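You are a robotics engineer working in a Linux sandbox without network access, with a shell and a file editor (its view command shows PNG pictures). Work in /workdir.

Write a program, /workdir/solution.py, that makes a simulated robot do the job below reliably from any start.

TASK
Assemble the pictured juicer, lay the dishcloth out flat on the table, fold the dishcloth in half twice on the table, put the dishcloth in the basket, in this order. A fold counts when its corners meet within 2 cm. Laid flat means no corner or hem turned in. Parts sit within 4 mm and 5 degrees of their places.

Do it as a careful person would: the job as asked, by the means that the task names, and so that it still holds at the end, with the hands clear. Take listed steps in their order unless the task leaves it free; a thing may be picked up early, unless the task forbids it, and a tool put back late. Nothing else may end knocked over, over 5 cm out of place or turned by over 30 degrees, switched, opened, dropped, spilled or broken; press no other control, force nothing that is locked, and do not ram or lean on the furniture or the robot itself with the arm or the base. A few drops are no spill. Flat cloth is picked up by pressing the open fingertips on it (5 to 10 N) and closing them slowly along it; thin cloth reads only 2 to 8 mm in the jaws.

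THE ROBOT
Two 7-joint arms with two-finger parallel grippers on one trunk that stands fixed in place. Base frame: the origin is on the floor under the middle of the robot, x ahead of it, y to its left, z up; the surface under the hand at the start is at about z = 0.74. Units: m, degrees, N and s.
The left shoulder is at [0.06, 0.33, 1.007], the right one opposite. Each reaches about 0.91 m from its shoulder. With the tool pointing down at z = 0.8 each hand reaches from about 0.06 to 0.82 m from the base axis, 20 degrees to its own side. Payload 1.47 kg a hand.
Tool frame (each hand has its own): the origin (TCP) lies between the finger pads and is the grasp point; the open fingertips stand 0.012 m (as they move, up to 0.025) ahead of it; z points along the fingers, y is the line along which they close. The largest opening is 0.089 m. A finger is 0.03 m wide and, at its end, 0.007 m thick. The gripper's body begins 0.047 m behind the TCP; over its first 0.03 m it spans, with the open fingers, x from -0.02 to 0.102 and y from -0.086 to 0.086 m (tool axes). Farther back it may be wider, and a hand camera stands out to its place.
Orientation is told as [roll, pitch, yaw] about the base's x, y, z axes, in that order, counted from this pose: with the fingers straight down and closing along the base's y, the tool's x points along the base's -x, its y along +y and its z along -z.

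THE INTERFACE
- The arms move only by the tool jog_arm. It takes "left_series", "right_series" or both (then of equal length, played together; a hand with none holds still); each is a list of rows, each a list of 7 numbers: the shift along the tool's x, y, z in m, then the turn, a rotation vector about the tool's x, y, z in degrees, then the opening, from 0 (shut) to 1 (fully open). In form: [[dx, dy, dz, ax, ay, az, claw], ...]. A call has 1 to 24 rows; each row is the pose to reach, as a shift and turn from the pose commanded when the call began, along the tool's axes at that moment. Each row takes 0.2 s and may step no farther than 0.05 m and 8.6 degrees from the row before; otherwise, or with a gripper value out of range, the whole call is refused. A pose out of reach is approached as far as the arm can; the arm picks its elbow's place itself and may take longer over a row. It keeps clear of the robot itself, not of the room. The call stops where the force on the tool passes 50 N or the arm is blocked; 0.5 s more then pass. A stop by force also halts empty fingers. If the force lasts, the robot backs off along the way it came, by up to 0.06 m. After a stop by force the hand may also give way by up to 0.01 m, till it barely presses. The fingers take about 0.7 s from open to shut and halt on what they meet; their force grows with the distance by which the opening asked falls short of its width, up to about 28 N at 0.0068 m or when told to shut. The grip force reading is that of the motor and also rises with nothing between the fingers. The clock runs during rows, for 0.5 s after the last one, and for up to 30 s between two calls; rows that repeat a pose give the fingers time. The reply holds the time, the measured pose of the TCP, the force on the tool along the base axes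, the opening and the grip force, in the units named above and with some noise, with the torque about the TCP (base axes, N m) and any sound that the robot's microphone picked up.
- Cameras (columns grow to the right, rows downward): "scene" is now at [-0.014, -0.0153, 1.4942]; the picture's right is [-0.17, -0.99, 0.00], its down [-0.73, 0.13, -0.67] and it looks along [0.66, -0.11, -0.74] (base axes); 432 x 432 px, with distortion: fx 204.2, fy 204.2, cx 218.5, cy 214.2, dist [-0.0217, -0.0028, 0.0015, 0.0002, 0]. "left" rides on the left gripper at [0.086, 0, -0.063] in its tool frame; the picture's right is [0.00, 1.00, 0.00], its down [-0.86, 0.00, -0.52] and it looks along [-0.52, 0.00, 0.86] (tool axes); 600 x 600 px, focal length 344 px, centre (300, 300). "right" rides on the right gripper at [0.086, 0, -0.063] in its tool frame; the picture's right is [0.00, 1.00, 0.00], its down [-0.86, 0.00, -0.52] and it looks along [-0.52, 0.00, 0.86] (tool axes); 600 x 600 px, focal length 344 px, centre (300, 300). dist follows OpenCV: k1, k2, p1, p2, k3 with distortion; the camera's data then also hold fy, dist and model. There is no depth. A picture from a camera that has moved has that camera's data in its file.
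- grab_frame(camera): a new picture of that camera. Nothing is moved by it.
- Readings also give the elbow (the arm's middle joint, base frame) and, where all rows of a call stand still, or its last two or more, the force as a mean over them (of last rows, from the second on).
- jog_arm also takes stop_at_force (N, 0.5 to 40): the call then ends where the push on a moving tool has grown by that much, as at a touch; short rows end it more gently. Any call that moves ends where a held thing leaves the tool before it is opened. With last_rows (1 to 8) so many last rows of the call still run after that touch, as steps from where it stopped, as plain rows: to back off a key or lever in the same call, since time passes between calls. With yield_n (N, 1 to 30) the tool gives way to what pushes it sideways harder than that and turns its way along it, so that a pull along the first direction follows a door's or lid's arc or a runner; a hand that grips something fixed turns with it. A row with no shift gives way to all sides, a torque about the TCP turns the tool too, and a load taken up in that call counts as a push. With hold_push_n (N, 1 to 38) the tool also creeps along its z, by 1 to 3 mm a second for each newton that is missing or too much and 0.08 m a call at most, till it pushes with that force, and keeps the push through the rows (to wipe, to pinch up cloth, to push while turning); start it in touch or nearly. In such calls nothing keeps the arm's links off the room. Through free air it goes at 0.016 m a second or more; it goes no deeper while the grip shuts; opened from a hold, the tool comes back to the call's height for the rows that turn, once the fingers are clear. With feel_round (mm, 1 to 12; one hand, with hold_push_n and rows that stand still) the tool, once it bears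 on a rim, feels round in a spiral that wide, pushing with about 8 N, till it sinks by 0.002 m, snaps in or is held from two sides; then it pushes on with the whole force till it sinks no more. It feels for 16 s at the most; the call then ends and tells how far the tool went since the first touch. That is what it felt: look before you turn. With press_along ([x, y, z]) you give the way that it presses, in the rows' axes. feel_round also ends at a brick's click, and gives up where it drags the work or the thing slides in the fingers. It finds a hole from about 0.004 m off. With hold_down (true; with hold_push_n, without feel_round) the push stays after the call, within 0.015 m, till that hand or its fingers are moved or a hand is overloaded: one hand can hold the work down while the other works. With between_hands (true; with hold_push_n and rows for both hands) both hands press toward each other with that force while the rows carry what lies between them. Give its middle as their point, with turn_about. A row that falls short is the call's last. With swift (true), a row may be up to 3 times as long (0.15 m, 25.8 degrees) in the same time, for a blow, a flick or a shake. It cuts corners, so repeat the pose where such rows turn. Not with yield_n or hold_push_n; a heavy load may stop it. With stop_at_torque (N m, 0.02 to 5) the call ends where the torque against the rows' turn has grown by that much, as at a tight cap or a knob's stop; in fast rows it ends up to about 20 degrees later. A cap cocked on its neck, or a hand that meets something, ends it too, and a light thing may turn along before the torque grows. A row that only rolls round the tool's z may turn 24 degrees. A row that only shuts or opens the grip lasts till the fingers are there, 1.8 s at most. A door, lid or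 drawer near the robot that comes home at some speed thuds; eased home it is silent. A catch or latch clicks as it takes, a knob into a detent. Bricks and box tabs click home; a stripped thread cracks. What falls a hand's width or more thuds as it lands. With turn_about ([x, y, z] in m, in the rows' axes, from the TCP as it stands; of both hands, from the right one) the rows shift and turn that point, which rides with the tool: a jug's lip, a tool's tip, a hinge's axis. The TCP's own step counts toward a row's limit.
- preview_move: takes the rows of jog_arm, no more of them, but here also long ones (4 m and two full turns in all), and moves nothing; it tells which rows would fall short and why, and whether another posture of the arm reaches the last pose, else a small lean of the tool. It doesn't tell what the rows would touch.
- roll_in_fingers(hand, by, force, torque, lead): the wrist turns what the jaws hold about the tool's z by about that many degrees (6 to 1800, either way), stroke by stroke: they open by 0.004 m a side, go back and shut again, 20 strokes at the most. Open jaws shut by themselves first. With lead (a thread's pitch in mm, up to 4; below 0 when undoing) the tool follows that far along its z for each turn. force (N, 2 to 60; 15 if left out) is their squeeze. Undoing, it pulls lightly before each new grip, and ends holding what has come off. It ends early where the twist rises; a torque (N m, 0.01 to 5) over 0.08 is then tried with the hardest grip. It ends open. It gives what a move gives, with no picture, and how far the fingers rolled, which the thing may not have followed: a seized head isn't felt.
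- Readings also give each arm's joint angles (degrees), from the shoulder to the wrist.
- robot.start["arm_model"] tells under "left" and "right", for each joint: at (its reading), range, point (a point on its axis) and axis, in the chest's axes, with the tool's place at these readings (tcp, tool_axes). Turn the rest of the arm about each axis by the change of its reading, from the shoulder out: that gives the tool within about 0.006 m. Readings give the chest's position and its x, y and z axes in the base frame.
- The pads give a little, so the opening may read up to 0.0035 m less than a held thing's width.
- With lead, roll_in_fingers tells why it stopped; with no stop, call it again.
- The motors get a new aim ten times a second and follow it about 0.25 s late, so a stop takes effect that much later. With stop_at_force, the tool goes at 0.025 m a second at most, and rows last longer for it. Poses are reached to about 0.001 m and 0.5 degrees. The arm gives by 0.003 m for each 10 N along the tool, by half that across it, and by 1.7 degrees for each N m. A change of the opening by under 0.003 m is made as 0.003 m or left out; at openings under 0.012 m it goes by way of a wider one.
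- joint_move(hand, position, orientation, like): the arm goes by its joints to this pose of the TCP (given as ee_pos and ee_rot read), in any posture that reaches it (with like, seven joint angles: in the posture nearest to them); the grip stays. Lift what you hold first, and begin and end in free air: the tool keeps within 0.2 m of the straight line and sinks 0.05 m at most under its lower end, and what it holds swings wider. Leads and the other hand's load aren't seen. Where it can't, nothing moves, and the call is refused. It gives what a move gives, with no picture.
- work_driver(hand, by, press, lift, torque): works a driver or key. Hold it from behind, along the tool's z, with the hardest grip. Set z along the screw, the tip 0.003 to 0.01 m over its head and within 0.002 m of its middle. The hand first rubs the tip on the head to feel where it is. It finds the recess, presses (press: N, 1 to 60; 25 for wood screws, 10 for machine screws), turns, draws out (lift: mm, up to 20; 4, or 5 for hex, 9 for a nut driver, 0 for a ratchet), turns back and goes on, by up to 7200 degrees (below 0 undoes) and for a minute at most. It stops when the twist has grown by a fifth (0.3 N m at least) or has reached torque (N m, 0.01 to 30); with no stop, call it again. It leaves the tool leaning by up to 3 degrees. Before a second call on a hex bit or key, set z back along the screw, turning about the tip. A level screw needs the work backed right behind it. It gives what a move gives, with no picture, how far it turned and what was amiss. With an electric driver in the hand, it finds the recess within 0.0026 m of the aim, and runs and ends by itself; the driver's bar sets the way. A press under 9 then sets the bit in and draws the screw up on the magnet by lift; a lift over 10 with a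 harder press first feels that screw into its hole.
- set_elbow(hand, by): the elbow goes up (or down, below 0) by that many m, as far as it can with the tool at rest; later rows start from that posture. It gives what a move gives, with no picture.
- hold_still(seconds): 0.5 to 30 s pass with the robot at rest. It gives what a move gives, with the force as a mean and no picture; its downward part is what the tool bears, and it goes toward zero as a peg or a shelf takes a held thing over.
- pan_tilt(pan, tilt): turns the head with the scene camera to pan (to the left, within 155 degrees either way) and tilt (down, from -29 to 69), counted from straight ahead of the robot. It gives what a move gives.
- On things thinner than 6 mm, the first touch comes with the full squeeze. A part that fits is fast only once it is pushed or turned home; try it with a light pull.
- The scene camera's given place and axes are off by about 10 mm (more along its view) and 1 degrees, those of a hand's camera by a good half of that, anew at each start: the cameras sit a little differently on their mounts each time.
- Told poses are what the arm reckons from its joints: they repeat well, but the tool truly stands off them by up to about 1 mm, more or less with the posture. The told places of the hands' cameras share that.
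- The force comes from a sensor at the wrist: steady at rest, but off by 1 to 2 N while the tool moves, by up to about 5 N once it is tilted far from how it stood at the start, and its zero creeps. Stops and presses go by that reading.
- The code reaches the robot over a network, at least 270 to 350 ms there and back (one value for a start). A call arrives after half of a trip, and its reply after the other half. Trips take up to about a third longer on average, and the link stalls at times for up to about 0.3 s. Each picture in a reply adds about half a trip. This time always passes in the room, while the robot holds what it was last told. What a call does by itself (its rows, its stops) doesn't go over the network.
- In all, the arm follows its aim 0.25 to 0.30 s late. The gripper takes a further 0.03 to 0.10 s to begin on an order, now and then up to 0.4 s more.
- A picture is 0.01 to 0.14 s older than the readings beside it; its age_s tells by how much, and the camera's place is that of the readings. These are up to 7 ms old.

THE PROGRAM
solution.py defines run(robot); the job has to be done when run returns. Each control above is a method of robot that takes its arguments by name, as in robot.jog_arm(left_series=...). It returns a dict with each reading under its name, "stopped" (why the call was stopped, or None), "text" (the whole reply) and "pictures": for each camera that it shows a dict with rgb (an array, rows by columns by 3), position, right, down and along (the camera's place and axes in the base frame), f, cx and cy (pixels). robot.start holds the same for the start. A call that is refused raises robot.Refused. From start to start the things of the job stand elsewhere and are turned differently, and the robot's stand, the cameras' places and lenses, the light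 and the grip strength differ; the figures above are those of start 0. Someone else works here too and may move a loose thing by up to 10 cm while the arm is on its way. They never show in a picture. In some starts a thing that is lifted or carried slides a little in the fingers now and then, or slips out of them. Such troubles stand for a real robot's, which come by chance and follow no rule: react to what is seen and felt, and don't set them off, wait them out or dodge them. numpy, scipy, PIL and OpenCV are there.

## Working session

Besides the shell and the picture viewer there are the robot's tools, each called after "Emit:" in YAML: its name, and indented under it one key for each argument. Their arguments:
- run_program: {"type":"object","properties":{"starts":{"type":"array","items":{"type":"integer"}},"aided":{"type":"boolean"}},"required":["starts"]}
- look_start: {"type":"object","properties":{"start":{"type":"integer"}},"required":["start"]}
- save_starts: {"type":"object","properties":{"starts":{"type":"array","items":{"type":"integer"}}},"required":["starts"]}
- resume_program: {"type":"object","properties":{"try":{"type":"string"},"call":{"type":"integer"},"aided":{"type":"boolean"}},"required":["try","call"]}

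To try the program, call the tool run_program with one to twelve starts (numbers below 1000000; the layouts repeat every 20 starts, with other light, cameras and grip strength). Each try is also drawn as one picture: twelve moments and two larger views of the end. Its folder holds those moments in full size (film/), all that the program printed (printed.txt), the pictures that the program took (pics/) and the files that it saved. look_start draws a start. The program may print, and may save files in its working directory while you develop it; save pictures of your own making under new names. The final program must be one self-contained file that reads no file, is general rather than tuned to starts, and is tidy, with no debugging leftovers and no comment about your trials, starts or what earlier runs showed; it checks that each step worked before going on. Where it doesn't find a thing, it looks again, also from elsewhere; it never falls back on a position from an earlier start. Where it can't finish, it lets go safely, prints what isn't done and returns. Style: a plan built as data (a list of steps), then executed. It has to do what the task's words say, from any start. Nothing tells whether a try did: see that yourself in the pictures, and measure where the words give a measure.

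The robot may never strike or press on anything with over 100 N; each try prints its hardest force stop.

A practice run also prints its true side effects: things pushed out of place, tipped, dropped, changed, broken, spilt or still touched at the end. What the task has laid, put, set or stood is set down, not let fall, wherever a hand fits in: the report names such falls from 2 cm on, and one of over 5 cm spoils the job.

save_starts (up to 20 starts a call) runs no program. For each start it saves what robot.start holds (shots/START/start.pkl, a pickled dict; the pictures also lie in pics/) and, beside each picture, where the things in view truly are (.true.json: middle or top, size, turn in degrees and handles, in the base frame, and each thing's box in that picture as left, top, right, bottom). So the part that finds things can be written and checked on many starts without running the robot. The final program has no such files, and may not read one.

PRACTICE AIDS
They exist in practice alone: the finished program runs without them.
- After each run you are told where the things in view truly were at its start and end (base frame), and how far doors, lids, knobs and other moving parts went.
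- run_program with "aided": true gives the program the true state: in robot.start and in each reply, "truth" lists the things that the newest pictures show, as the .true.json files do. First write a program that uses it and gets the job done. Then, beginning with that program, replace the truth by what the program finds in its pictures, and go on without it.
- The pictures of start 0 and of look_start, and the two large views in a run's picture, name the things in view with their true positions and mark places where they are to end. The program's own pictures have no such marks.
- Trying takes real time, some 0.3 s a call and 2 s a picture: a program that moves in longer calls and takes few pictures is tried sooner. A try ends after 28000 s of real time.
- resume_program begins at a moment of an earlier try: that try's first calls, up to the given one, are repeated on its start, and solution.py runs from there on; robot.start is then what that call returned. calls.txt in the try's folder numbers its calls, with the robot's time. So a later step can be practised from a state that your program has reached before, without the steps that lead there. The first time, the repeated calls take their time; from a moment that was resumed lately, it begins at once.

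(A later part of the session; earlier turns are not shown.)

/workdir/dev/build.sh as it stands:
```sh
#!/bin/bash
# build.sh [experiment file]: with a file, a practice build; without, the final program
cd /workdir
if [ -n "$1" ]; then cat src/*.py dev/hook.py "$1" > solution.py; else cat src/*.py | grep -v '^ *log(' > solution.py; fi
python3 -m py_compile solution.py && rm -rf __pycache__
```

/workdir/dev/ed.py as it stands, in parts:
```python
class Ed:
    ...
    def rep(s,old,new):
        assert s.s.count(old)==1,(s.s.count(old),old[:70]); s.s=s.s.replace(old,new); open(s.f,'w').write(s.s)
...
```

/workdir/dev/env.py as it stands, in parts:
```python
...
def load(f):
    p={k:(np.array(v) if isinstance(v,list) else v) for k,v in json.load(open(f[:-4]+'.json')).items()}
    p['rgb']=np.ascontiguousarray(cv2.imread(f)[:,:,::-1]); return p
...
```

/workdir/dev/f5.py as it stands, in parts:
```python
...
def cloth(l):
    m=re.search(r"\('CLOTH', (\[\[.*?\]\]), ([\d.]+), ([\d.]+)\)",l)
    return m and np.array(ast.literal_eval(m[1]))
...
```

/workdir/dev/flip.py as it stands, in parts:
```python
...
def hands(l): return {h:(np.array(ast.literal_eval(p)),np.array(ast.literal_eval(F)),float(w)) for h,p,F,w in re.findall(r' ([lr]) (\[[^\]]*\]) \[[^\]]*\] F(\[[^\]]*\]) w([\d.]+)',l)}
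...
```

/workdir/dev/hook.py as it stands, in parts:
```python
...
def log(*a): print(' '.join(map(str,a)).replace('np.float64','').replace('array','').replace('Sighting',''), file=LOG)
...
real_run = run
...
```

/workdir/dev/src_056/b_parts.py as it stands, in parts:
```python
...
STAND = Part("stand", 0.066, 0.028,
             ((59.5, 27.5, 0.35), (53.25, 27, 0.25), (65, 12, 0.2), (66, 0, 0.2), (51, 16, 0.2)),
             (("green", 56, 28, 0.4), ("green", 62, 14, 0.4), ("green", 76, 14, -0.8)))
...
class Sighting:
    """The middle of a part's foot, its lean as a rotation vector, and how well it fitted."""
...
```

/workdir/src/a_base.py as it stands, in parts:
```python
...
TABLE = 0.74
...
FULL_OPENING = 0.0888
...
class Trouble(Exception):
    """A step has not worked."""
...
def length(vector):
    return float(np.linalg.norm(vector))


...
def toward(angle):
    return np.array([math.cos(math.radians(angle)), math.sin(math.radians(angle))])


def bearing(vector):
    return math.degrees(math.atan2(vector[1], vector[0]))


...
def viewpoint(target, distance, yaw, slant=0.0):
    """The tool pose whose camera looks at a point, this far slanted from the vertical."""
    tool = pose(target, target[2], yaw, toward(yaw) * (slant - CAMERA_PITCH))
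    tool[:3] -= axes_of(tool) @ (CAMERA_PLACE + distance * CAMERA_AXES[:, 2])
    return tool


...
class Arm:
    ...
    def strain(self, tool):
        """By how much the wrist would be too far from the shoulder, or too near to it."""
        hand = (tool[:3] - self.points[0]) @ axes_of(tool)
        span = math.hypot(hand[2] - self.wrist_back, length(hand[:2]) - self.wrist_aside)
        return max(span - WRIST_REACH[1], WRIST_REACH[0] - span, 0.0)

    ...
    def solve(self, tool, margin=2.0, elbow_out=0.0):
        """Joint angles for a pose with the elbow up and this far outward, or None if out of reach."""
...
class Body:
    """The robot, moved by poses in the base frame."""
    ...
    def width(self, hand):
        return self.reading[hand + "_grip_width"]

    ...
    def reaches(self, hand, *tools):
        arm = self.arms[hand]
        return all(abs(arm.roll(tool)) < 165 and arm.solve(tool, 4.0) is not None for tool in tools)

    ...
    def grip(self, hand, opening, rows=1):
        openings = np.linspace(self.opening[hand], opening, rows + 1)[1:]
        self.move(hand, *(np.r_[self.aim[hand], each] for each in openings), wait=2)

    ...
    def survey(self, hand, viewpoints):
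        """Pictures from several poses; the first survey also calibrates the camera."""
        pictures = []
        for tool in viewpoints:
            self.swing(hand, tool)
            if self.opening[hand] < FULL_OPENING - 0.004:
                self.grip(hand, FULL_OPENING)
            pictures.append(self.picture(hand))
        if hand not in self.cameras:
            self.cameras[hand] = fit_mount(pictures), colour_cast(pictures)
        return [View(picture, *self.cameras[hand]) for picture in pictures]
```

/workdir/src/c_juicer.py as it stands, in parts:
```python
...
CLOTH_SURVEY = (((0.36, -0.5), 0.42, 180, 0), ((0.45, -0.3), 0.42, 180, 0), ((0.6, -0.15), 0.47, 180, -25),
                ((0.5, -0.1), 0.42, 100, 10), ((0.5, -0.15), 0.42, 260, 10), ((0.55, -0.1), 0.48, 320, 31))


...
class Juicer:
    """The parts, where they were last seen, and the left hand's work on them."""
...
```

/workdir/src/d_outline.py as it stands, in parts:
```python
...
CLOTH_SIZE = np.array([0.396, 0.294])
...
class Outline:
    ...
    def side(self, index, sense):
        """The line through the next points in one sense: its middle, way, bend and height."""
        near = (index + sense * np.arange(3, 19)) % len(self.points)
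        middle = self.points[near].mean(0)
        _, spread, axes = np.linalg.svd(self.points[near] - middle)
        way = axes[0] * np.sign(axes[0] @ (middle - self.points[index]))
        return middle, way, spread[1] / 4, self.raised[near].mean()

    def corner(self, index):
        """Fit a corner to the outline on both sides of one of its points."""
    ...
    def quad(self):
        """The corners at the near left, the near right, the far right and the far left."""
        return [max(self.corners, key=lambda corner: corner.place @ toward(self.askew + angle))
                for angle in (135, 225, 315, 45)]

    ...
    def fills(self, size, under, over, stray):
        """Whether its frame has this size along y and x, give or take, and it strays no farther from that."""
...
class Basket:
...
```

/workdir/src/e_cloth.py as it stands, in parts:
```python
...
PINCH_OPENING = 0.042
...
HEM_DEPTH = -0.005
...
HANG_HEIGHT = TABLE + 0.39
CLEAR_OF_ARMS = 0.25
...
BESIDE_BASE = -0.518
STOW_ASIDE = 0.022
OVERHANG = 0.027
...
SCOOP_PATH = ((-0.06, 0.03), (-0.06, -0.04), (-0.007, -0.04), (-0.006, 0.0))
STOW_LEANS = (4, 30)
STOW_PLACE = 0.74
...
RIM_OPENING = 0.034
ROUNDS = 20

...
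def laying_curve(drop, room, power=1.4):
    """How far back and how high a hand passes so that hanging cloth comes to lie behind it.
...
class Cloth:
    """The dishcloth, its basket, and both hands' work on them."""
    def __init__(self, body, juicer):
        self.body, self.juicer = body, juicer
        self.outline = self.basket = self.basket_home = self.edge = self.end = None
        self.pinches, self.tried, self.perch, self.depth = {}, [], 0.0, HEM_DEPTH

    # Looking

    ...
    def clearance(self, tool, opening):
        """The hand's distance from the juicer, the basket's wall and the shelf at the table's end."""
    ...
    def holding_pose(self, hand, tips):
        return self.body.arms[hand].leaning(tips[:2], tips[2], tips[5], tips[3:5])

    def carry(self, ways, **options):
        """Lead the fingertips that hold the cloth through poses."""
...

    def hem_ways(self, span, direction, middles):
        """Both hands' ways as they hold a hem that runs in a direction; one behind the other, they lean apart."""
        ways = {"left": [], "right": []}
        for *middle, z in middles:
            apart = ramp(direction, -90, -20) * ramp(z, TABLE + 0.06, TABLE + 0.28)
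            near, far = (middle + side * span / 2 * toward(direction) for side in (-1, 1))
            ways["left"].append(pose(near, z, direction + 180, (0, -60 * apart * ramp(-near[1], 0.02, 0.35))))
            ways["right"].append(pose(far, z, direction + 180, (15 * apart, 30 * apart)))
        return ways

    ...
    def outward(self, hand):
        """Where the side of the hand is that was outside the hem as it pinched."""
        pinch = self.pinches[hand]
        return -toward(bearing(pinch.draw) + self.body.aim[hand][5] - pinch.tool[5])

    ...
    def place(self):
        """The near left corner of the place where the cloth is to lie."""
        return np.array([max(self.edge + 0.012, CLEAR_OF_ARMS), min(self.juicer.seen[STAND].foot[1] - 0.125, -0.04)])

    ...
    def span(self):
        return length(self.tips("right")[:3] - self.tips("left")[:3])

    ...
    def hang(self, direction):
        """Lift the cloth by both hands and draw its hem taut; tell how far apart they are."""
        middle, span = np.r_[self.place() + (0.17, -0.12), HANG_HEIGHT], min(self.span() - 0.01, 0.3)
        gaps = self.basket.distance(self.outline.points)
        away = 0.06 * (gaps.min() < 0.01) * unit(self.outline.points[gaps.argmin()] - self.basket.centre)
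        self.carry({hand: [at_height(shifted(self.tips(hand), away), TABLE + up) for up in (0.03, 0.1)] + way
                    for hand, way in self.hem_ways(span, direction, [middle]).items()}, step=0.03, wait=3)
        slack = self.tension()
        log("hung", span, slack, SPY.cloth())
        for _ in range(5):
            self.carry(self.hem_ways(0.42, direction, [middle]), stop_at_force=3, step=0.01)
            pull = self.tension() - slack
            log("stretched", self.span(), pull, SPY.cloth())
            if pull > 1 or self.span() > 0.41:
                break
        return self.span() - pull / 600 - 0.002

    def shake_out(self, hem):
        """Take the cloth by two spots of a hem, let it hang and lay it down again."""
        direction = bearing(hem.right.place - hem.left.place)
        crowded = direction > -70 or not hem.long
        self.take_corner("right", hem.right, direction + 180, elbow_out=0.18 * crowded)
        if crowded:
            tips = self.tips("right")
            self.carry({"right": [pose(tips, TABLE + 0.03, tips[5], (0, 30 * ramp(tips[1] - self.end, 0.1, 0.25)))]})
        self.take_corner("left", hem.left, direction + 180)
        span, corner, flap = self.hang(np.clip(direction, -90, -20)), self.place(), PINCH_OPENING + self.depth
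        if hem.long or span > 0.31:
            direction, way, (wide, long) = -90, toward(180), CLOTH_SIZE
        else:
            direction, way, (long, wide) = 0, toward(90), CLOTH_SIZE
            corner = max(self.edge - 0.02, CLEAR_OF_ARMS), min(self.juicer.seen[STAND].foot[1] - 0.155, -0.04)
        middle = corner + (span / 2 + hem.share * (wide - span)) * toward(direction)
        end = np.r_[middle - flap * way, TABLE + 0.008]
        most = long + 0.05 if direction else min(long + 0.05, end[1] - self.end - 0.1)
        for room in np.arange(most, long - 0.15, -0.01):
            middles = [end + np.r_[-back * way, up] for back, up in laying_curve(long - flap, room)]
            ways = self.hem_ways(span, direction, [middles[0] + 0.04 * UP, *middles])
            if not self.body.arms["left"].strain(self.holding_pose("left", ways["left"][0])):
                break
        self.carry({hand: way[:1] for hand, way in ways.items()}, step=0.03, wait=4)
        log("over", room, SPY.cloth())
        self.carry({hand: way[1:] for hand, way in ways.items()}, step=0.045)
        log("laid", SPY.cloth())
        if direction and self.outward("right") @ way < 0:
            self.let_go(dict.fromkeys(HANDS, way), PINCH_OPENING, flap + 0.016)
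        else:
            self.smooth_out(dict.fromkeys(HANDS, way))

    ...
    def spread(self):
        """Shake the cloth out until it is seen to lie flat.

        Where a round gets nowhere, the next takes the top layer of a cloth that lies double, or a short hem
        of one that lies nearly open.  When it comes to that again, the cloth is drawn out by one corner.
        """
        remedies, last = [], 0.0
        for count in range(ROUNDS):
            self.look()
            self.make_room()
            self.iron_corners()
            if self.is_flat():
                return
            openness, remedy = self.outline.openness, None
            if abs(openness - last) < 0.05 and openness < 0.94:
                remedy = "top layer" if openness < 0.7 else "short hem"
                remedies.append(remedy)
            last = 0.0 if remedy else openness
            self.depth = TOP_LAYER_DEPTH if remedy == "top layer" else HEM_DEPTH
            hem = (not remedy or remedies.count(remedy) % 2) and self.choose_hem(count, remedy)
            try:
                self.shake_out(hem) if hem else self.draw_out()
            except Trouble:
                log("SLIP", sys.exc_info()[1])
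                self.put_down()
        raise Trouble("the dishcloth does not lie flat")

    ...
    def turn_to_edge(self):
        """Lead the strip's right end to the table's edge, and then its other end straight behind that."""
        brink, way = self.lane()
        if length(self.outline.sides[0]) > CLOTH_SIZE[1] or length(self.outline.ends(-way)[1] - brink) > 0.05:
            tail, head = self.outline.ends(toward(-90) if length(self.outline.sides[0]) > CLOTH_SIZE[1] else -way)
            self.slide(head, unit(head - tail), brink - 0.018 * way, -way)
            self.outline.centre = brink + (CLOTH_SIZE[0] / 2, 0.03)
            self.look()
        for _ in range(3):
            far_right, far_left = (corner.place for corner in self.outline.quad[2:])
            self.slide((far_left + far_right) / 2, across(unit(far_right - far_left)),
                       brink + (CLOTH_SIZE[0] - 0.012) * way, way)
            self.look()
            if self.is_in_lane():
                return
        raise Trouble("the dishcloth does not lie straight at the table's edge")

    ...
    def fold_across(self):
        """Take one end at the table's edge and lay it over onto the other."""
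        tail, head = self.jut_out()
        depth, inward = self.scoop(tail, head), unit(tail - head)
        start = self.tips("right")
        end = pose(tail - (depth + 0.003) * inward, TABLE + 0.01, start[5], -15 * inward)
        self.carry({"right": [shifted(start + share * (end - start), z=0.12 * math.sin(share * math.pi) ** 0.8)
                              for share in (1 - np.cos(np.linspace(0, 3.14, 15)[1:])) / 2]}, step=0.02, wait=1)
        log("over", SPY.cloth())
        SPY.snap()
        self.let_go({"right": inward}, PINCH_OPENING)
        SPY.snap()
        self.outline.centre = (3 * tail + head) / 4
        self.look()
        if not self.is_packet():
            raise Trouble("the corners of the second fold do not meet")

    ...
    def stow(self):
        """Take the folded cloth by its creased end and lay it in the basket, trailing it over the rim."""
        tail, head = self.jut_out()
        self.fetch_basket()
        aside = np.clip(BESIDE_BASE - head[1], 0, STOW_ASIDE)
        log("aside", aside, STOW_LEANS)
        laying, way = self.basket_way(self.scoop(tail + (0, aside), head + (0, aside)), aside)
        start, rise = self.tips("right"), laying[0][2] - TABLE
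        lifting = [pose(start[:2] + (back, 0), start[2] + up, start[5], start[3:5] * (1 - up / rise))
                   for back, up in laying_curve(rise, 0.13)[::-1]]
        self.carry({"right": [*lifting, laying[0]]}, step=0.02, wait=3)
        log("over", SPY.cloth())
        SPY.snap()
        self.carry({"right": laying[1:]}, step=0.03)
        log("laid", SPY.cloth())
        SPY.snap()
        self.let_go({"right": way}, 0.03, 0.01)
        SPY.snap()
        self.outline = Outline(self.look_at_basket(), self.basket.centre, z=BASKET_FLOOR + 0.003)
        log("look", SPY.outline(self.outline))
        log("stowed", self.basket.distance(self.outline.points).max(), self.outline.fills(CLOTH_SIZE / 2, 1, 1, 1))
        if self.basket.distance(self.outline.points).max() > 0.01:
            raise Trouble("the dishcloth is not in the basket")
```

```bash
cd /workdir; rm -rf dev/src_059; cp -r src dev/src_059; cat dev/ed.py; python3 - <<'E'
exec(open('/workdir/dev/ed.py').read())
e=Ed('src/c_juicer.py')
e.rep('''                ((0.5, -0.1), 0.42, 100, 10), ((0.5, -0.15), 0.42, 260, 10), ((0.55, -0.1), 0.48, 320, 31))
''','''                ((0.5, -0.1), 0.42, 100, 10), ((0.5, -0.15), 0.42, 260, 10), ((0.55, -0.1), 0.48, 320, 31),
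                ((0.36, -0.2), 0.46, 180, 31), ((0.36, -0.38), 0.46, 180, 15), ((0.76, -0.4), 0.46, 180, -10),
                ((0.76, -0.24), 0.46, 180, -15))
''')
e=Ed('src/a_base.py')
e.rep('''                self.grip(hand, FULL_OPENING)
            pictures.append''','''                self.grip(hand, FULL_OPENING)
            if self.width(hand) < FULL_OPENING / 2:
                raise Trouble(f"the {hand} hand's fingers do not open")
            pictures.append''')
e=Ed('src/e_cloth.py')
e.rep('''    def hem_ways(self, span, direction, middles):
        """Both hands' ways as they hold a hem that runs in a direction; one behind the other, they lean apart."""
        ways = {"left": [], "right": []}
        for *middle, z in middles:
''','''    def hem_ways(self, span, lines):
        """Both hands' ways as they hold a hem along lines (x, y, z, direction); one behind the other, they lean apart."""
        ways = {"left": [], "right": []}
        for *middle, z, direction in lines:
''')
e.rep('''        middle, span = np.r_[self.place() + (0.17, -0.12), HANG_HEIGHT], min(self.span() - 0.01, 0.3)
''','''        line, span = np.r_[self.place() + (0.17, -0.12), HANG_HEIGHT, direction], min(self.span() - 0.01, 0.3)
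''')
e.rep('self.hem_ways(span, direction, [middle]).items()','self.hem_ways(span, [line]).items()')
e.rep('self.hem_ways(0.42, direction, [middle])','self.hem_ways(0.42, [line])')
s=open('src/e_cloth.py').read(); i=s.index('        span, corner, flap = self.hang('); j=s.index('        self.carry({hand: way[:1]')
s=s[:i]+'''        span, flap = self.hang(np.clip(direction, -90, -20)), PINCH_OPENING + self.depth
        long = hem.long or span > 0.31
        way, ways = toward(180 if long else 90), (self.ways_inward if long else self.ways_leftward)(span, hem.share, flap)
'''+s[j:]
s=s.replace('''        log("over", room, SPY.cloth())
        self.carry({hand: way[1:]''','''        log("over", SPY.cloth())
        self.carry({hand: way[1:]''').replace('if direction and self.outward("right") @ way < 0:','if long and self.outward("right") @ way < 0:')
s=s.replace('''    def shake_out(self, hem):
''','''    def laying_ways(self, span, end, way, drop, room, skew):
        """Ways that lay the hanging cloth down toward an end line, from as far back as the left hand reaches.

        The right hand may begin farther back than the left one, by up to `skew`.
        """
        for lack in np.arange(0, 0.2, 0.01):
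            run, twist = room - lack + min(lack, skew) / 2, math.degrees(math.asin(min(lack, skew) / span))
            lines = [end + np.r_[-back * way, up, -twist * back / run] for back, up in laying_curve(drop, run)]
            ways = self.hem_ways(span, [lines[0] + (0, 0, 0.04, 0), *lines])
            if not self.body.arms["left"].strain(self.holding_pose("left", ways["left"][0])):
                break
        log("room", room, lack, twist, end)
        return ways

    def ways_inward(self, span, share, flap):
        """Ways that lay the cloth in its place, by a long hem that ends on the near side."""
        wide, deep = CLOTH_SIZE
        end = np.r_[self.place() + (flap, -span / 2 - share * (wide - span)), TABLE + 0.008, -90]
        return self.laying_ways(span, end, toward(180), deep - flap, deep + 0.05, 0.0)

    def ways_leftward(self, span, share, flap):
        """Ways that lay the cloth by a short hem, which ends as far left as the juicer leaves room for the hands."""
        wide, deep = CLOTH_SIZE
        x = max(self.edge - 0.02, CLEAR_OF_ARMS) + span / 2 + share * (deep - span)
        for y in self.place()[1] - np.arange(0, 0.035, 0.01):
            ways = self.hem_ways(span, [(x, y - PINCH_OPENING / 2, TABLE + 0.008, 0)])
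            if all(self.clearance(self.holding_pose(hand, way[0]), PINCH_OPENING) > 0.008 for hand, way in ways.items()):
                break
        return self.laying_ways(span, np.array([x, y - flap, TABLE + 0.008, 0]), toward(90), wide - flap,
                                min(wide + 0.05, y - flap - self.end - 0.1), 0.45 * span)

    def shake_out(self, hem):
''')
open('src/e_cloth.py','w').write(s)
e=Ed('src/e_cloth.py')
e.rep('''            far_right, far_left = (corner.place for corner in self.outline.quad[2:])
''','''            farthest = sorted((corner.place for corner in self.outline.quad), key=lambda place: length(place - brink))[2:]
            far_right, far_left = sorted(farthest, key=lambda place: bearing(place - brink))
''')
e.rep('''        aside = np.clip(BESIDE_BASE - head[1], 0, STOW_ASIDE)
''','''        aside = np.clip(BESIDE_BASE - head[1], 0, next(self.asides, 0.0))
''')
e.rep('STOW_ASIDE = 0.022','STOW_ASIDES = (0.022, 0.012)')
e.rep('STOW_LEANS = (4, 30)','STOW_LEANS = (4, 22)')
e.rep('ROUNDS = 20','ROUNDS = 30')
e.rep('''self.pinches, self.tried, self.perch, self.depth = {}, [], 0.0, HEM_DEPTH
''','''self.pinches, self.tried, self.perch, self.depth = {}, [], 0.0, HEM_DEPTH
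        self.rounds, self.asides = iter(range(ROUNDS)), iter(STOW_ASIDES)
''')
e.rep('for count in range(ROUNDS):','for count in self.rounds:')
e.rep('''            raise Trouble("the dishcloth is not in the basket")
''','''            raise Trouble("the dishcloth is not in the basket")
        if not self.outline.fills(CLOTH_SIZE / 2, 0.03, 0.025, 0.03):
            raise Trouble("the dishcloth has not kept its folds")
''')
e.rep(', self.outline.fills(CLOTH_SIZE / 2, 1, 1, 1))',')')
E
grep -h -B1 "^stowed" runs/05[6-9]*/log.txt | grep frame | cut -c1-100
```

```text
class Ed:
    def __init__(s,f): s.f='/workdir/'+f; s.s=open(s.f).read()
    def between(s,a,b):
        assert s.s.count(a)==1,(s.s.count(a),a); i=s.s.index(a); return s.s[i:s.s.index(b,i)] if b else s.s[i:]
    def rep(s,old,new):
        assert s.s.count(old)==1,(s.s.count(old),old[:70]); s.s=s.s.replace(old,new); open(s.f,'w').write(s.s)
    def cut(s,a,b,new): s.rep(s.between(a,b),new)
frame [ 0.0086 -0.001  -0.0053 -0.0007] [0.0052 0.0049 0.0013 0.001 ] 0.0034
frame [ 0.0033 -0.0015 -0.0029  0.009 ] [0.0097 0.0031 0.0023 0.0033] 0.0065
frame [ 0.0025 -0.0021 -0.0042  0.008 ] [0.0088 0.0043 0.0014 0.0056] 0.0056
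frame [ 0.0035 -0.0022 -0.0013  0.0117] [0.0123 0.0024 0.0027 0.0077] 0.009
frame [ 0.0054 -0.0016 -0.0024  0.0144] [0.0141 0.0026 0.0019 0.0063] 0.0112
frame [ 0.0019 -0.0027 -0.0015  0.0145] [0.01   0.0036 0.003  0.0094] 0.008
frame [-0.0014 -0.0024 -0.0054 -0.0011] [0.0038 0.0026 0.0007 0.0005] 0.0029
frame [ 0.0028 -0.0006 -0.0025  0.0033] [0.0066 0.0026 0.0016 0.0016] 0.0041
frame [ 0.001   0.0011 -0.0015  0.0054] [0.0066 0.002  0.0006 0.0026] 0.0043
frame [ 0.0021 -0.0004 -0.0051 -0.0016] [0.0046 0.0038 0.0009 0.0071] 0.0064
frame [ 0.0022 -0.0007 -0.0027  0.0083] [0.0073 0.002  0.0013 0.0071] 0.0061
frame [-0.0011 -0.0017 -0.0019 -0.0004] [0.0046 0.0023 0.0019 0.0007] 0.0031
frame [ 0.0036 -0.0024 -0.004   0.0113] [0.0096 0.0037 0.0008 0.0089] 0.0074
frame [ 0.0019 -0.0022 -0.0016  0.0085] [0.0055 0.0022 0.0006 0.0062] 0.0053
frame [-0.0001 -0.0032 -0.0022  0.0083] [0.0041 0.0038 0.0011 0.0095] 0.0079
frame [ 0.0047 -0.0015 -0.0037  0.003 ] [0.007  0.0038 0.002  0.0019] 0.0042
```

```bash
cd /workdir; cat > /tmp/t5.py <<'E'
import sys; sys.argv=['x']
exec(open('/workdir/dev/env.py').read())
STANDS=eval([l for l in open('/workdir/dev/hook.py') if l.startswith('STANDS')][0].split('=')[1])
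EDGE={**dict.fromkeys((0,5,7,8,9,10,11,18),.185),**dict.fromkeys((4,12,13,17,19),.235),**dict.fromkeys((2,3,6,14,15),.285),1:.335,16:.335}
st=pickle.load(open(glob.glob('/workdir/shots/*/start.pkl')[0],'rb'))
class R: start=st
b=Body(R)
for xy,*rest in CLOTH_SURVEY[6:]:
    t=viewpoint((*xy,TABLE),*rest); print(t,b.arms['right'].strain(t),b.arms['right'].solve(t))
def log(*a): print('   ',*[np.round(x,3) if not isinstance(x,str) else x for x in a])
for i,s in enumerate(STANDS):
    J=Juicer(b); J.seen[STAND]=Sighting(np.r_[s,TABLE]); C=Cloth(b,J); C.edge=EDGE[i]; C.end={9:-.605,13:-.605,1:-.655,4:-.655,10:-.655,15:-.655,16:-.655,17:-.655}.get(i,-.755); C.basket=Basket(np.array([.85,-.3]),-90)
    print(i,s,C.edge,end=''); w=C.ways_leftward(.26,.5,.037)
    ok=[[h,k] for h in w for k,t in enumerate(w[h]) if b.arms[h].solve(C.holding_pose(h,t),2.0) is None]
    if ok: print('      unsolved',ok)
E
python3 /tmp/t5.py
```

```text
[  0.5112  -0.2      1.071    0.1     -0.     180.    ] 0.0 [ 16.0549  -2.0072  -0.001  102.1323  -0.0314  79.7771  16.0762]
[  0.4141  -0.38     1.0999  16.1     -0.     180.    ] 0.0 [ -8.7181 -36.4409  -0.6944 132.2568   2.317   68.3001  -9.8728]
[  0.657   -0.4      1.0891  41.1     -0.     180.    ] 0.0 [ -6.9678  -2.5016  -0.386  117.5694  11.6047  24.5112 -16.1379]
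[  0.6269  -0.24     1.0787  46.1     -0.     180.    ] 0.0 [  5.766   -8.0555   2.9424 127.803  -22.5355  15.6607  28.1298]
0 [0.383, -0.042] 0.185    room 0.441 0.1 22.62 [ 0.397 -0.214  0.748  0.   ]
1 [0.458, 0.15] 0.335    room 0.446 0.0 0.0 [ 0.462 -0.077  0.748  0.   ]
2 [0.43, 0.047] 0.285    room 0.446 0.01 2.204 [ 0.412 -0.115  0.748  0.   ]
3 [0.431, 0.0] 0.285    room 0.446 0.06 13.342 [ 0.412 -0.162  0.748  0.   ]
4 [0.409, 0.132] 0.235    room 0.446 0.0 0.0 [ 0.397 -0.077  0.748  0.   ]
5 [0.329, 0.007] 0.185    room 0.446 0.06 13.342 [ 0.397 -0.165  0.748  0.   ]
6 [0.442, -0.045] 0.285    room 0.446 0.11 25.029 [ 0.412 -0.207  0.748  0.   ]
7 [0.309, -0.029] 0.185    room 0.444 0.1 22.62 [ 0.397 -0.211  0.748  0.   ]
8 [0.386, 0.048] 0.185    room 0.446 0.02 4.412 [ 0.397 -0.124  0.748  0.   ]
9 [0.295, 0.149] 0.185    room 0.428 0.0 0.0 [ 0.397 -0.077  0.748  0.   ]
10 [0.317, 0.143] 0.185    room 0.446 0.0 0.0 [ 0.397 -0.077  0.748  0.   ]
11 [0.308, -0.037] 0.185    room 0.436 0.1 22.62 [ 0.397 -0.219  0.748  0.   ]
12 [0.337, -0.003] 0.235    room 0.446 0.07 15.618 [ 0.397 -0.175  0.748  0.   ]
13 [0.338, 0.189] 0.235    room 0.428 0.0 0.0 [ 0.397 -0.077  0.748  0.   ]
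14 [0.407, -0.016] 0.285    room 0.446 0.09 20.252 [ 0.412 -0.188  0.748  0.   ]
15 [0.445, 0.125] 0.285    room 0.446 0.0 0.0 [ 0.412 -0.077  0.748  0.   ]
16 [0.491, 0.149] 0.335    room 0.446 0.0 0.0 [ 0.462 -0.077  0.748  0.   ]
17 [0.384, 0.125] 0.235    room 0.446 0.0 0.0 [ 0.397 -0.077  0.748  0.   ]
18 [0.344, 0.033] 0.185    room 0.446 0.03 6.626 [ 0.397 -0.139  0.748  0.   ]
19 [0.413, 0.077] 0.235    room 0.446 0.0 0.0 [ 0.397 -0.085  0.748  0.   ]
```

```bash
cd /workdir; cat > dev/x20.py <<'E'
def experiment(robot):
    global SETBACKS, ROUNDS
    SETBACKS = 3; ROUNDS = 11
    real_run(robot)
E
dev/build.sh dev/x20.py
```

```text
(no output)
```

Emit:
run_program:
  starts: [146,154,143,140,147,151,152,145,155,157,150,158]
  aided: true

```text
start 146: the program ran to its end; ended at 1227 s after 529 calls; force stops 0; side effects: none; picture: runs/060_start146/film.png
truly, at the start (base frame, m): juicer stand middle [0.442, -0.045, 0.754], turned -112.0 degrees; juice cup middle [0.583, 0.335, 0.781], turned 10.0 degrees; pip strainer middle [0.407, 0.33, 0.757], turned -90.0 degrees; pulp sieve middle [0.615, -0.029, 0.753], turned -109.0 degrees; lemon cone middle [0.47, 0.21, 0.771], turned -90.0 degrees; dust dome middle [0.587, 0.19, 0.778], turned -90.0 degrees; lime cone middle [0.41, 0.162, 0.761], turned -90.0 degrees; dome grip middle [0.375, 0.226, 0.755], turned -90.0 degrees; dishcloth middle [0.471, -0.455, 0.75], its own corners [[0.592, -0.414, 0.741], [0.554, -0.567, 0.741], [0.348, -0.469, 0.741], [0.396, -0.295, 0.741]], 45% lying open; table top [0.685, 0.165, 0.74], turned 90.0 degrees; linen tray top [0.85, -0.393, 0.745], turned -72.0 degrees; draining tray middle [0.495, 0.262, 0.746], turned -90.0 degrees
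truly, at the end (base frame, m): juicer stand middle [0.445, -0.036, 0.754], turned -119.0 degrees; juice cup middle [0.447, -0.054, 0.793], turned -86.0 degrees; pip strainer middle [0.446, -0.034, 0.832], turned -176.0 degrees; pulp sieve middle [0.446, -0.033, 0.836], turned -87.0 degrees; lemon cone middle [0.446, -0.034, 0.85], turned -19.0 degrees; dust dome middle [0.445, -0.034, 0.869], turned -162.0 degrees; dome grip middle [0.445, -0.034, 0.902], turned -162.0 degrees; dishcloth middle [0.845, -0.393, 0.749], its own corners [[0.752, -0.325, 0.748], [0.747, -0.323, 0.749], [0.746, -0.329, 0.748], [0.754, -0.327, 0.746]], 27% lying open; table top [0.685, 0.165, 0.74], turned 90.0 degrees; linen tray top [0.849, -0.393, 0.745], turned -72.0 degrees
done

start 154: the program ran to its end; ended at 978 s after 412 calls; force stops 0; side effects: none; picture: runs/060_start154/film.png
truly, at the start (base frame, m): juicer stand middle [0.407, -0.016, 0.754], turned 102.0 degrees; juice cup middle [0.572, 0.338, 0.781], turned 15.0 degrees; pip strainer middle [0.397, 0.317, 0.757], turned -85.0 degrees; pulp sieve middle [0.581, 0.02, 0.753], turned 16.0 degrees; lemon cone middle [0.47, 0.203, 0.771], turned -85.0 degrees; dust dome middle [0.588, 0.193, 0.778], turned -85.0 degrees; lime cone middle [0.415, 0.15, 0.761], turned -85.0 degrees; dome grip middle [0.374, 0.211, 0.755], turned -85.0 degrees; dishcloth middle [0.469, -0.451, 0.752], its own corners [[0.62, -0.45, 0.741], [0.521, -0.569, 0.742], [0.386, -0.416, 0.741], [0.437, -0.276, 0.741]], 43% lying open; table top [0.685, 0.165, 0.74], turned 90.0 degrees; linen tray top [0.869, -0.412, 0.745], turned -61.0 degrees; draining tray middle [0.491, 0.257, 0.746], turned -85.0 degrees
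truly, at the end (base frame, m): juicer stand middle [0.407, -0.016, 0.754], turned 102.0 degrees; juice cup middle [0.408, -0.035, 0.793], turned -88.0 degrees; pip strainer middle [0.406, -0.016, 0.832], turned -172.0 degrees; pulp sieve middle [0.406, -0.016, 0.836], turned 92.0 degrees; lemon cone middle [0.406, -0.016, 0.85], turned -23.0 degrees; dust dome middle [0.405, -0.016, 0.869], turned -160.0 degrees; dome grip middle [0.405, -0.016, 0.902], turned -159.0 degrees; dishcloth middle [0.856, -0.41, 0.751], its own corners [[0.753, -0.369, 0.746], [0.753, -0.361, 0.751], [0.749, -0.361, 0.747], [0.751, -0.361, 0.746]], 26% lying open; table top [0.685, 0.165, 0.74], turned 90.0 degrees; linen tray top [0.868, -0.414, 0.745], turned -61.0 degrees
done

start 143: the program ran to its end; ended at 934 s after 411 calls; force stops 0; side effects: none; picture: runs/060_start143/film.png
truly, at the start (base frame, m): juicer stand middle [0.431, 0.0, 0.754], turned -69.0 degrees; juice cup middle [0.583, 0.385, 0.781], turned 10.0 degrees; pip strainer middle [0.388, 0.391, 0.757], turned 116.0 degrees; pulp sieve middle [0.639, 0.078, 0.753], turned -153.0 degrees; lemon cone middle [0.47, 0.26, 0.771], turned -90.0 degrees; dust dome middle [0.587, 0.24, 0.778], turned -90.0 degrees; lime cone middle [0.41, 0.212, 0.761], turned -90.0 degrees; dome grip middle [0.375, 0.276, 0.755], turned -90.0 degrees; dishcloth middle [0.461, -0.316, 0.755], its own corners [[0.603, -0.265, 0.741], [0.547, -0.415, 0.741], [0.363, -0.303, 0.744], [0.382, -0.164, 0.741]], 42% lying open; table top [0.685, 0.215, 0.74], turned 90.0 degrees; linen tray top [0.8, -0.346, 0.745], turned -98.0 degrees; draining tray middle [0.495, 0.312, 0.746], turned -90.0 degrees
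truly, at the end (base frame, m): juicer stand middle [0.431, 0.0, 0.754], turned -69.0 degrees; juice cup middle [0.432, -0.018, 0.793], turned -88.0 degrees; pip strainer middle [0.431, -0.001, 0.832], turned 15.0 degrees; pulp sieve middle [0.43, 0.0, 0.836], turned -86.0 degrees; lemon cone middle [0.43, 0.0, 0.85], turned -34.0 degrees; dust dome middle [0.43, -0.001, 0.869], turned -162.0 degrees; dome grip middle [0.43, -0.001, 0.902], turned -163.0 degrees; dishcloth middle [0.803, -0.342, 0.749], its own corners [[0.74, -0.247, 0.746], [0.745, -0.242, 0.752], [0.746, -0.237, 0.749], [0.74, -0.243, 0.747]], 26% lying open; table top [0.685, 0.215, 0.74], turned 90.0 degrees; linen tray top [0.804, -0.348, 0.745], turned -99.0 degrees
done

start 140: the program ran to its end; ended at 1258 s after 526 calls; force stops 0; side effects: none; picture: runs/060_start140/film.png
truly, at the start (base frame, m): juicer stand middle [0.383, -0.042, 0.754], turned -106.0 degrees; juice cup middle [0.483, 0.335, 0.781], turned 10.0 degrees; pip strainer middle [0.307, 0.33, 0.757], turned -90.0 degrees; pulp sieve middle [0.546, 0.028, 0.753], turned 111.0 degrees; lemon cone middle [0.37, 0.21, 0.771], turned -90.0 degrees; dust dome middle [0.487, 0.19, 0.778], turned -90.0 degrees; lime cone middle [0.31, 0.162, 0.761], turned -90.0 degrees; dome grip middle [0.275, 0.226, 0.755], turned -90.0 degrees; dishcloth middle [0.365, -0.425, 0.756], its own corners [[0.492, -0.39, 0.741], [0.434, -0.548, 0.741], [0.263, -0.408, 0.741], [0.329, -0.265, 0.741]], 42% lying open; table top [0.585, 0.165, 0.74], turned 90.0 degrees; linen tray top [0.771, -0.402, 0.745], turned -116.0 degrees; draining tray middle [0.395, 0.262, 0.746], turned -90.0 degrees; leaflet middle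 [0.715, 0.02, 0.873], turned -90.0 degrees
truly, at the end (base frame, m): juicer stand middle [0.383, -0.043, 0.754], turned -106.0 degrees; juice cup middle [0.384, -0.062, 0.793], turned -90.0 degrees; pip strainer middle [0.383, -0.045, 0.832], turned -180.0 degrees; pulp sieve middle [0.384, -0.047, 0.836], turned -90.0 degrees; lemon cone middle [0.383, -0.045, 0.85], turned -30.0 degrees; dust dome middle [0.383, -0.045, 0.869], turned -165.0 degrees; dome grip middle [0.383, -0.045, 0.902], turned -149.0 degrees; dishcloth middle [0.769, -0.393, 0.749], its own corners [[0.748, -0.278, 0.753], [0.751, -0.281, 0.762], [0.745, -0.282, 0.764], [0.745, -0.283, 0.75]], 27% lying open; table top [0.585, 0.165, 0.74], turned 90.0 degrees; linen tray top [0.771, -0.405, 0.745], turned -117.0 degrees
done

start 147: the program ran to its end; ended at 1144 s after 473 calls; force stops 0; side effects: none; picture: runs/060_start147/film.png
truly, at the start (base frame, m): juicer stand middle [0.309, -0.029, 0.754], turned -41.0 degrees; juice cup middle [0.483, 0.335, 0.781], turned 10.0 degrees; pip strainer middle [0.285, 0.326, 0.757], turned -76.0 degrees; pulp sieve middle [0.484, 0.0, 0.753], turned 141.0 degrees; lemon cone middle [0.37, 0.21, 0.771], turned -90.0 degrees; dust dome middle [0.487, 0.19, 0.778], turned -90.0 degrees; lime cone middle [0.31, 0.162, 0.761], turned -90.0 degrees; dome grip middle [0.275, 0.226, 0.755], turned -90.0 degrees; dishcloth middle [0.393, -0.446, 0.753], its own corners [[0.54, -0.395, 0.741], [0.481, -0.569, 0.741], [0.271, -0.444, 0.741], [0.318, -0.287, 0.741]], 44% lying open; table top [0.585, 0.165, 0.74], turned 90.0 degrees; linen tray top [0.698, -0.414, 0.745], turned -78.0 degrees; draining tray middle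 [0.395, 0.262, 0.746], turned -90.0 degrees; basket middle [0.698, -0.414, 0.76], turned -78.0 degrees; leaflet middle [0.705, 0.111, 0.873], turned -94.0 degrees
truly, at the end (base frame, m): juicer stand middle [0.295, -0.038, 0.754], turned -76.0 degrees; juice cup middle [0.295, -0.056, 0.793], turned -88.0 degrees; pip strainer middle [0.294, -0.039, 0.832], turned -165.0 degrees; pulp sieve middle [0.294, -0.04, 0.836], turned 91.0 degrees; lemon cone middle [0.293, -0.039, 0.85], turned -24.0 degrees; dust dome middle [0.293, -0.04, 0.869], turned -164.0 degrees; dome grip middle [0.293, -0.04, 0.902], turned -148.0 degrees; dishcloth middle [0.699, -0.412, 0.749], its own corners [[0.61, -0.341, 0.753], [0.609, -0.339, 0.755], [0.607, -0.341, 0.755], [0.646, -0.355, 0.746]], 26% lying open; table top [0.585, 0.165, 0.74], turned 90.0 degrees; linen tray top [0.703, -0.416, 0.745], turned -78.0 degrees
done

start 151: the program ran to its end; ended at 837 s after 387 calls; force stops 0; side effects: none; picture: runs/060_start151/film.png
truly, at the start (base frame, m): juicer stand middle [0.308, -0.037, 0.754], turned -59.0 degrees; juice cup middle [0.465, 0.34, 0.781], turned 11.0 degrees; pip strainer middle [0.289, 0.33, 0.757], turned -89.0 degrees; pulp sieve middle [0.478, -0.001, 0.753], turned -6.0 degrees; lemon cone middle [0.355, 0.212, 0.771], turned -89.0 degrees; dust dome middle [0.473, 0.195, 0.778], turned -89.0 degrees; lime cone middle [0.296, 0.162, 0.761], turned -89.0 degrees; dome grip middle [0.26, 0.225, 0.755], turned -89.0 degrees; dishcloth middle [0.39, -0.387, 0.757], its own corners [[0.493, -0.309, 0.741], [0.507, -0.481, 0.741], [0.284, -0.439, 0.742], [0.269, -0.26, 0.741]], 41% lying open; table top [0.585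, 0.165, 0.74], turned 90.0 degrees; linen tray top [0.706, -0.408, 0.745], turned -86.0 degrees; draining tray middle [0.379, 0.264, 0.746], turned -89.0 degrees; leaflet middle [0.717, -0.022, 0.873], turned -93.0 degrees
truly, at the end (base frame, m): juicer stand middle [0.308, -0.036, 0.754], turned -59.0 degrees; juice cup middle [0.308, -0.056, 0.793], turned -89.0 degrees; pip strainer middle [0.308, -0.038, 0.832], turned -166.0 degrees; pulp sieve middle [0.307, -0.039, 0.836], turned 102.0 degrees; lemon cone middle [0.308, -0.039, 0.85], turned -23.0 degrees; dust dome middle [0.466, 0.163, 0.777], turned 3.0 degrees; dome grip middle [0.26, 0.225, 0.755], turned -89.0 degrees; dishcloth middle [0.39, -0.387, 0.757], its own corners [[0.493, -0.309, 0.741], [0.507, -0.481, 0.741], [0.284, -0.439, 0.742], [0.269, -0.26, 0.741]], 41% lying open; table top [0.585, 0.165, 0.74], turned 90.0 degrees; linen tray top [0.706, -0.408, 0.745], turned -86.0 degrees; draining tray middle [0.379, 0.264, 0.746], turned -89.0 degrees; leaflet middle [0.717, -0.022, 0.873], turned -93.0 degrees
could not fit the dome: the dome is not to be seen standing anywhere
could not fit the dome: the dome is not to be seen standing anywhere
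could not fit the dome: the dome is not to be seen standing anywhere
could not fit the dome: the dome is not to be seen standing anywhere
not done: fit the dome; fit the grip; find the dishcloth and the basket; lay the dishcloth out flat; fold the dishcloth once; turn the dishcloth to the table's edge; fold the dishcloth again; put the dishcloth in the basket; slide the basket back; take the hands clear

start 152: the program ran to its end; ended at 944 s after 410 calls; force stops 0; side effects: none; picture: runs/060_start152/film.png
truly, at the start (base frame, m): juicer stand middle [0.337, -0.003, 0.754], turned -83.0 degrees; juice cup middle [0.523, 0.33, 0.781], turned 10.0 degrees; pip strainer middle [0.347, 0.324, 0.757], turned -90.0 degrees; pulp sieve middle [0.51, 0.025, 0.753], turned 112.0 degrees; lemon cone middle [0.411, 0.204, 0.771], turned -90.0 degrees; dust dome middle [0.528, 0.185, 0.778], turned -90.0 degrees; lime cone middle [0.351, 0.156, 0.761], turned -90.0 degrees; dome grip middle [0.315, 0.219, 0.755], turned -90.0 degrees; dishcloth middle [0.414, -0.378, 0.75], its own corners [[0.549, -0.38, 0.741], [0.46, -0.517, 0.741], [0.3, -0.353, 0.741], [0.391, -0.206, 0.741]], 44% lying open; table top [0.635, 0.165, 0.74], turned 90.0 degrees; linen tray top [0.819, -0.398, 0.745], turned -94.0 degrees; draining tray middle [0.435, 0.256, 0.746], turned -90.0 degrees; leaflet middle [0.761, 0.007, 0.873], turned -94.0 degrees
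truly, at the end (base frame, m): juicer stand middle [0.337, -0.003, 0.754], turned -82.0 degrees; juice cup middle [0.337, -0.023, 0.793], turned -91.0 degrees; pip strainer middle [0.337, -0.006, 0.832], turned -174.0 degrees; pulp sieve middle [0.338, -0.007, 0.836], turned -85.0 degrees; lemon cone middle [0.337, -0.006, 0.85], turned -25.0 degrees; dust dome middle [0.337, -0.007, 0.869], turned -170.0 degrees; dome grip middle [0.337, -0.007, 0.902], turned -134.0 degrees; dishcloth middle [0.819, -0.394, 0.749], its own corners [[0.751, -0.298, 0.748], [0.751, -0.296, 0.749], [0.748, -0.298, 0.75], [0.752, -0.303, 0.746]], 27% lying open; table top [0.635, 0.165, 0.74], turned 90.0 degrees; linen tray top [0.822, -0.4, 0.745], turned -93.0 degrees
done

start 145: the program ran to its end; ended at 881 s after 380 calls; force stops 0; side effects: none; picture: runs/060_start145/film.png
truly, at the start (base frame, m): juicer stand middle [0.329, 0.007, 0.754], turned 159.0 degrees; juice cup middle [0.483, 0.385, 0.781], turned 10.0 degrees; pip strainer middle [0.296, 0.394, 0.757], turned -15.0 degrees; pulp sieve middle [0.526, 0.059, 0.753], turned 56.0 degrees; lemon cone middle [0.37, 0.26, 0.771], turned -90.0 degrees; dust dome middle [0.487, 0.24, 0.778], turned -90.0 degrees; lime cone middle [0.31, 0.212, 0.761], turned -90.0 degrees; dome grip middle [0.275, 0.276, 0.755], turned -90.0 degrees; dishcloth middle [0.371, -0.365, 0.751], its own corners [[0.5, -0.371, 0.741], [0.404, -0.5, 0.741], [0.272, -0.328, 0.747], [0.355, -0.192, 0.741]], 45% lying open; table top [0.585, 0.215, 0.74], turned 90.0 degrees; linen tray top [0.793, -0.354, 0.745], turned -73.0 degrees; draining tray middle [0.395, 0.312, 0.746], turned -90.0 degrees; leaflet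 middle [0.714, 0.083, 0.873], turned -91.0 degrees
truly, at the end (base frame, m): juicer stand middle [0.329, 0.007, 0.754], turned 159.0 degrees; juice cup middle [0.33, -0.01, 0.793], turned -87.0 degrees; pip strainer middle [0.33, 0.008, 0.832], turned -114.0 degrees; pulp sieve middle [0.33, 0.007, 0.836], turned 95.0 degrees; lemon cone middle [0.33, 0.007, 0.85], turned -25.0 degrees; dust dome middle [0.331, 0.008, 0.869], turned -162.0 degrees; dome grip middle [0.331, 0.008, 0.902], turned -165.0 degrees; dishcloth middle [0.791, -0.348, 0.748], its own corners [[0.691, -0.283, 0.747], [0.693, -0.281, 0.749], [0.694, -0.285, 0.753], [0.696, -0.288, 0.746]], 27% lying open; table top [0.585, 0.215, 0.74], turned 90.0 degrees; linen tray top [0.796, -0.354, 0.745], turned -72.0 degrees
done

start 155: the program ran to its end; ended at 1273 s after 519 calls; force stops 0; side effects: none; picture: runs/060_start155/film.png
truly, at the start (base frame, m): juicer stand middle [0.445, 0.125, 0.754], turned 157.0 degrees; juice cup middle [0.583, 0.485, 0.781], turned 10.0 degrees; pip strainer middle [0.407, 0.48, 0.757], turned -90.0 degrees; pulp sieve middle [0.608, 0.151, 0.753], turned 68.0 degrees; lemon cone middle [0.47, 0.36, 0.771], turned -90.0 degrees; dust dome middle [0.587, 0.34, 0.778], turned -90.0 degrees; lime cone middle [0.41, 0.312, 0.761], turned -90.0 degrees; dome grip middle [0.375, 0.376, 0.755], turned -90.0 degrees; dishcloth middle [0.496, -0.279, 0.757], its own corners [[0.625, -0.249, 0.741], [0.574, -0.412, 0.741], [0.396, -0.264, 0.743], [0.439, -0.12, 0.741]], 39% lying open; table top [0.685, 0.315, 0.74], turned 90.0 degrees; linen tray top [0.882, -0.249, 0.745], turned -74.0 degrees; draining tray middle [0.495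, 0.412, 0.746], turned -90.0 degrees; leaflet middle [0.819, 0.159, 0.873], turned -87.0 degrees
truly, at the end (base frame, m): juicer stand middle [0.438, 0.122, 0.754], turned 148.0 degrees; juice cup middle [0.439, 0.104, 0.793], turned -86.0 degrees; pip strainer middle [0.439, 0.123, 0.832], turned 154.0 degrees; pulp sieve middle [0.438, 0.123, 0.836], turned -87.0 degrees; lemon cone middle [0.439, 0.124, 0.85], turned 48.0 degrees; dust dome middle [0.439, 0.122, 0.869], turned -177.0 degrees; dome grip middle [0.439, 0.122, 0.902], turned 168.0 degrees; dishcloth middle [0.87, -0.245, 0.749], its own corners [[0.775, -0.18, 0.748], [0.771, -0.185, 0.757], [0.767, -0.19, 0.76], [0.778, -0.182, 0.746]], 27% lying open; table top [0.685, 0.315, 0.74], turned 90.0 degrees; linen tray top [0.88, -0.25, 0.745], turned -72.0 degrees; draining tray middle [0.495, 0.412, 0.746], turned -90.0 degrees
done

start 157: the program ran to its end; ended at 1128 s after 472 calls; force stops 0; side effects: none; picture: runs/060_start157/film.png
truly, at the start (base frame, m): juicer stand middle [0.384, 0.125, 0.754], turned 45.0 degrees; juice cup middle [0.514, 0.482, 0.781], turned 7.0 degrees; pip strainer middle [0.338, 0.485, 0.757], turned -93.0 degrees; pulp sieve middle [0.588, 0.129, 0.753], turned -86.0 degrees; lemon cone middle [0.395, 0.362, 0.771], turned -93.0 degrees; dust dome middle [0.511, 0.337, 0.778], turned -93.0 degrees; lime cone middle [0.333, 0.317, 0.761], turned -93.0 degrees; dome grip middle [0.301, 0.383, 0.755], turned -93.0 degrees; dishcloth middle [0.438, -0.283, 0.753], its own corners [[0.568, -0.22, 0.741], [0.539, -0.374, 0.741], [0.32, -0.308, 0.749], [0.337, -0.145, 0.741]], 42% lying open; table top [0.635, 0.315, 0.74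], turned 90.0 degrees; linen tray top [0.811, -0.25, 0.745], turned -94.0 degrees; draining tray middle [0.423, 0.413, 0.746], turned -93.0 degrees; leaflet middle [0.758, 0.159, 0.873], turned -91.0 degrees
truly, at the end (base frame, m): juicer stand middle [0.384, 0.125, 0.754], turned 45.0 degrees; juice cup middle [0.385, 0.105, 0.793], turned -89.0 degrees; pip strainer middle [0.385, 0.123, 0.832], turned 149.0 degrees; pulp sieve middle [0.385, 0.122, 0.836], turned -88.0 degrees; lemon cone middle [0.385, 0.121, 0.85], turned 44.0 degrees; dust dome middle [0.386, 0.122, 0.869], turned 176.0 degrees; dome grip middle [0.386, 0.122, 0.902], turned 165.0 degrees; dishcloth middle [0.807, -0.242, 0.75], its own corners [[0.736, -0.15, 0.746], [0.72, -0.169, 0.756], [0.738, -0.144, 0.747], [0.743, -0.146, 0.746]], 27% lying open; table top [0.635, 0.315, 0.74], turned 90.0 degrees; linen tray top [0.813, -0.251, 0.745], turned -93.0 degrees; draining tray middle [0.423, 0.413, 0.746], turned -93.0 degrees
done

start 150: the program ran to its end; ended at 1242 s after 521 calls; force stops 0; side effects: none; picture: runs/060_start150/film.png
truly, at the start (base frame, m): juicer stand middle [0.317, 0.143, 0.754], turned -122.0 degrees; juice cup middle [0.472, 0.489, 0.781], turned 10.0 degrees; pip strainer middle [0.296, 0.484, 0.757], turned -90.0 degrees; pulp sieve middle [0.497, 0.158, 0.753], turned -147.0 degrees; lemon cone middle [0.359, 0.364, 0.771], turned -90.0 degrees; dust dome middle [0.476, 0.343, 0.778], turned -90.0 degrees; lime cone middle [0.298, 0.316, 0.761], turned -90.0 degrees; dome grip middle [0.264, 0.381, 0.755], turned -90.0 degrees; dishcloth middle [0.398, -0.238, 0.756], its own corners [[0.558, -0.217, 0.741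], [0.507, -0.345, 0.741], [0.287, -0.23, 0.741], [0.334, -0.073, 0.741]], 43% lying open; table top [0.585, 0.315, 0.74], turned 90.0 degrees; linen tray top [0.768, -0.276, 0.745], turned -101.0 degrees; draining tray middle [0.384, 0.416, 0.746], turned -90.0 degrees; leaflet middle [0.718, 0.115, 0.873], turned -88.0 degrees; basket middle [0.768, -0.276, 0.76], turned -101.0 degrees
truly, at the end (base frame, m): juicer stand middle [0.319, 0.142, 0.754], turned -122.0 degrees; juice cup middle [0.325, 0.124, 0.793], turned -73.0 degrees; pip strainer middle [0.321, 0.141, 0.832], turned -171.0 degrees; pulp sieve middle [0.322, 0.141, 0.836], turned -53.0 degrees; lemon cone middle [0.321, 0.141, 0.85], turned 49.0 degrees; dust dome middle [0.321, 0.142, 0.869], turned 124.0 degrees; dome grip middle [0.321, 0.142, 0.902], turned 117.0 degrees; dishcloth middle [0.762, -0.269, 0.749], its own corners [[0.702, -0.172, 0.748], [0.709, -0.169, 0.754], [0.715, -0.16, 0.75], [0.708, -0.165, 0.751]], 27% lying open; table top [0.585, 0.315, 0.74], turned 90.0 degrees; linen tray top [0.768, -0.277, 0.745], turned -102.0 degrees; draining tray middle [0.384, 0.416, 0.746], turned -90.0 degrees
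done

start 158: the program ran to its end; ended at 884 s after 388 calls; force stops 0; side effects: none; picture: runs/060_start158/film.png
truly, at the start (base frame, m): juicer stand middle [0.344, 0.033, 0.754], turned 21.0 degrees; juice cup middle [0.468, 0.388, 0.781], turned 16.0 degrees; pip strainer middle [0.294, 0.366, 0.757], turned -84.0 degrees; pulp sieve middle [0.536, 0.076, 0.753], turned -172.0 degrees; lemon cone middle [0.368, 0.253, 0.771], turned -84.0 degrees; dust dome middle [0.487, 0.244, 0.778], turned -84.0 degrees; lime cone middle [0.313, 0.199, 0.761], turned -84.0 degrees; dome grip middle [0.272, 0.259, 0.755], turned -84.0 degrees; dishcloth middle [0.384, -0.302, 0.754], its own corners [[0.512, -0.281, 0.741], [0.455, -0.418, 0.741], [0.273, -0.28, 0.741], [0.315, -0.13, 0.741]], 46% lying open; table top [0.585, 0.215, 0.74], turned 90.0 degrees; linen tray top [0.789, -0.352, 0.745], turned -82.0 degrees; draining tray middle [0.388, 0.307, 0.746], turned -84.0 degrees; leaflet middle [0.715, 0.07, 0.873], turned -90.0 degrees
truly, at the end (base frame, m): juicer stand middle [0.344, 0.032, 0.754], turned 21.0 degrees; juice cup middle [0.344, 0.013, 0.793], turned -88.0 degrees; pip strainer middle [0.345, 0.03, 0.832], turned 175.0 degrees; pulp sieve middle [0.344, 0.03, 0.836], turned -85.0 degrees; lemon cone middle [0.344, 0.03, 0.85], turned -22.0 degrees; dust dome middle [0.346, 0.031, 0.869], turned -158.0 degrees; dome grip middle [0.346, 0.031, 0.902], turned -162.0 degrees; dishcloth middle [0.786, -0.346, 0.748], its own corners [[0.7, -0.265, 0.747], [0.7, -0.266, 0.749], [0.697, -0.269, 0.75], [0.701, -0.271, 0.746]], 27% lying open; table top [0.585, 0.215, 0.74], turned 90.0 degrees; linen tray top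 [0.79, -0.352, 0.745], turned -81.0 degrees
done
```

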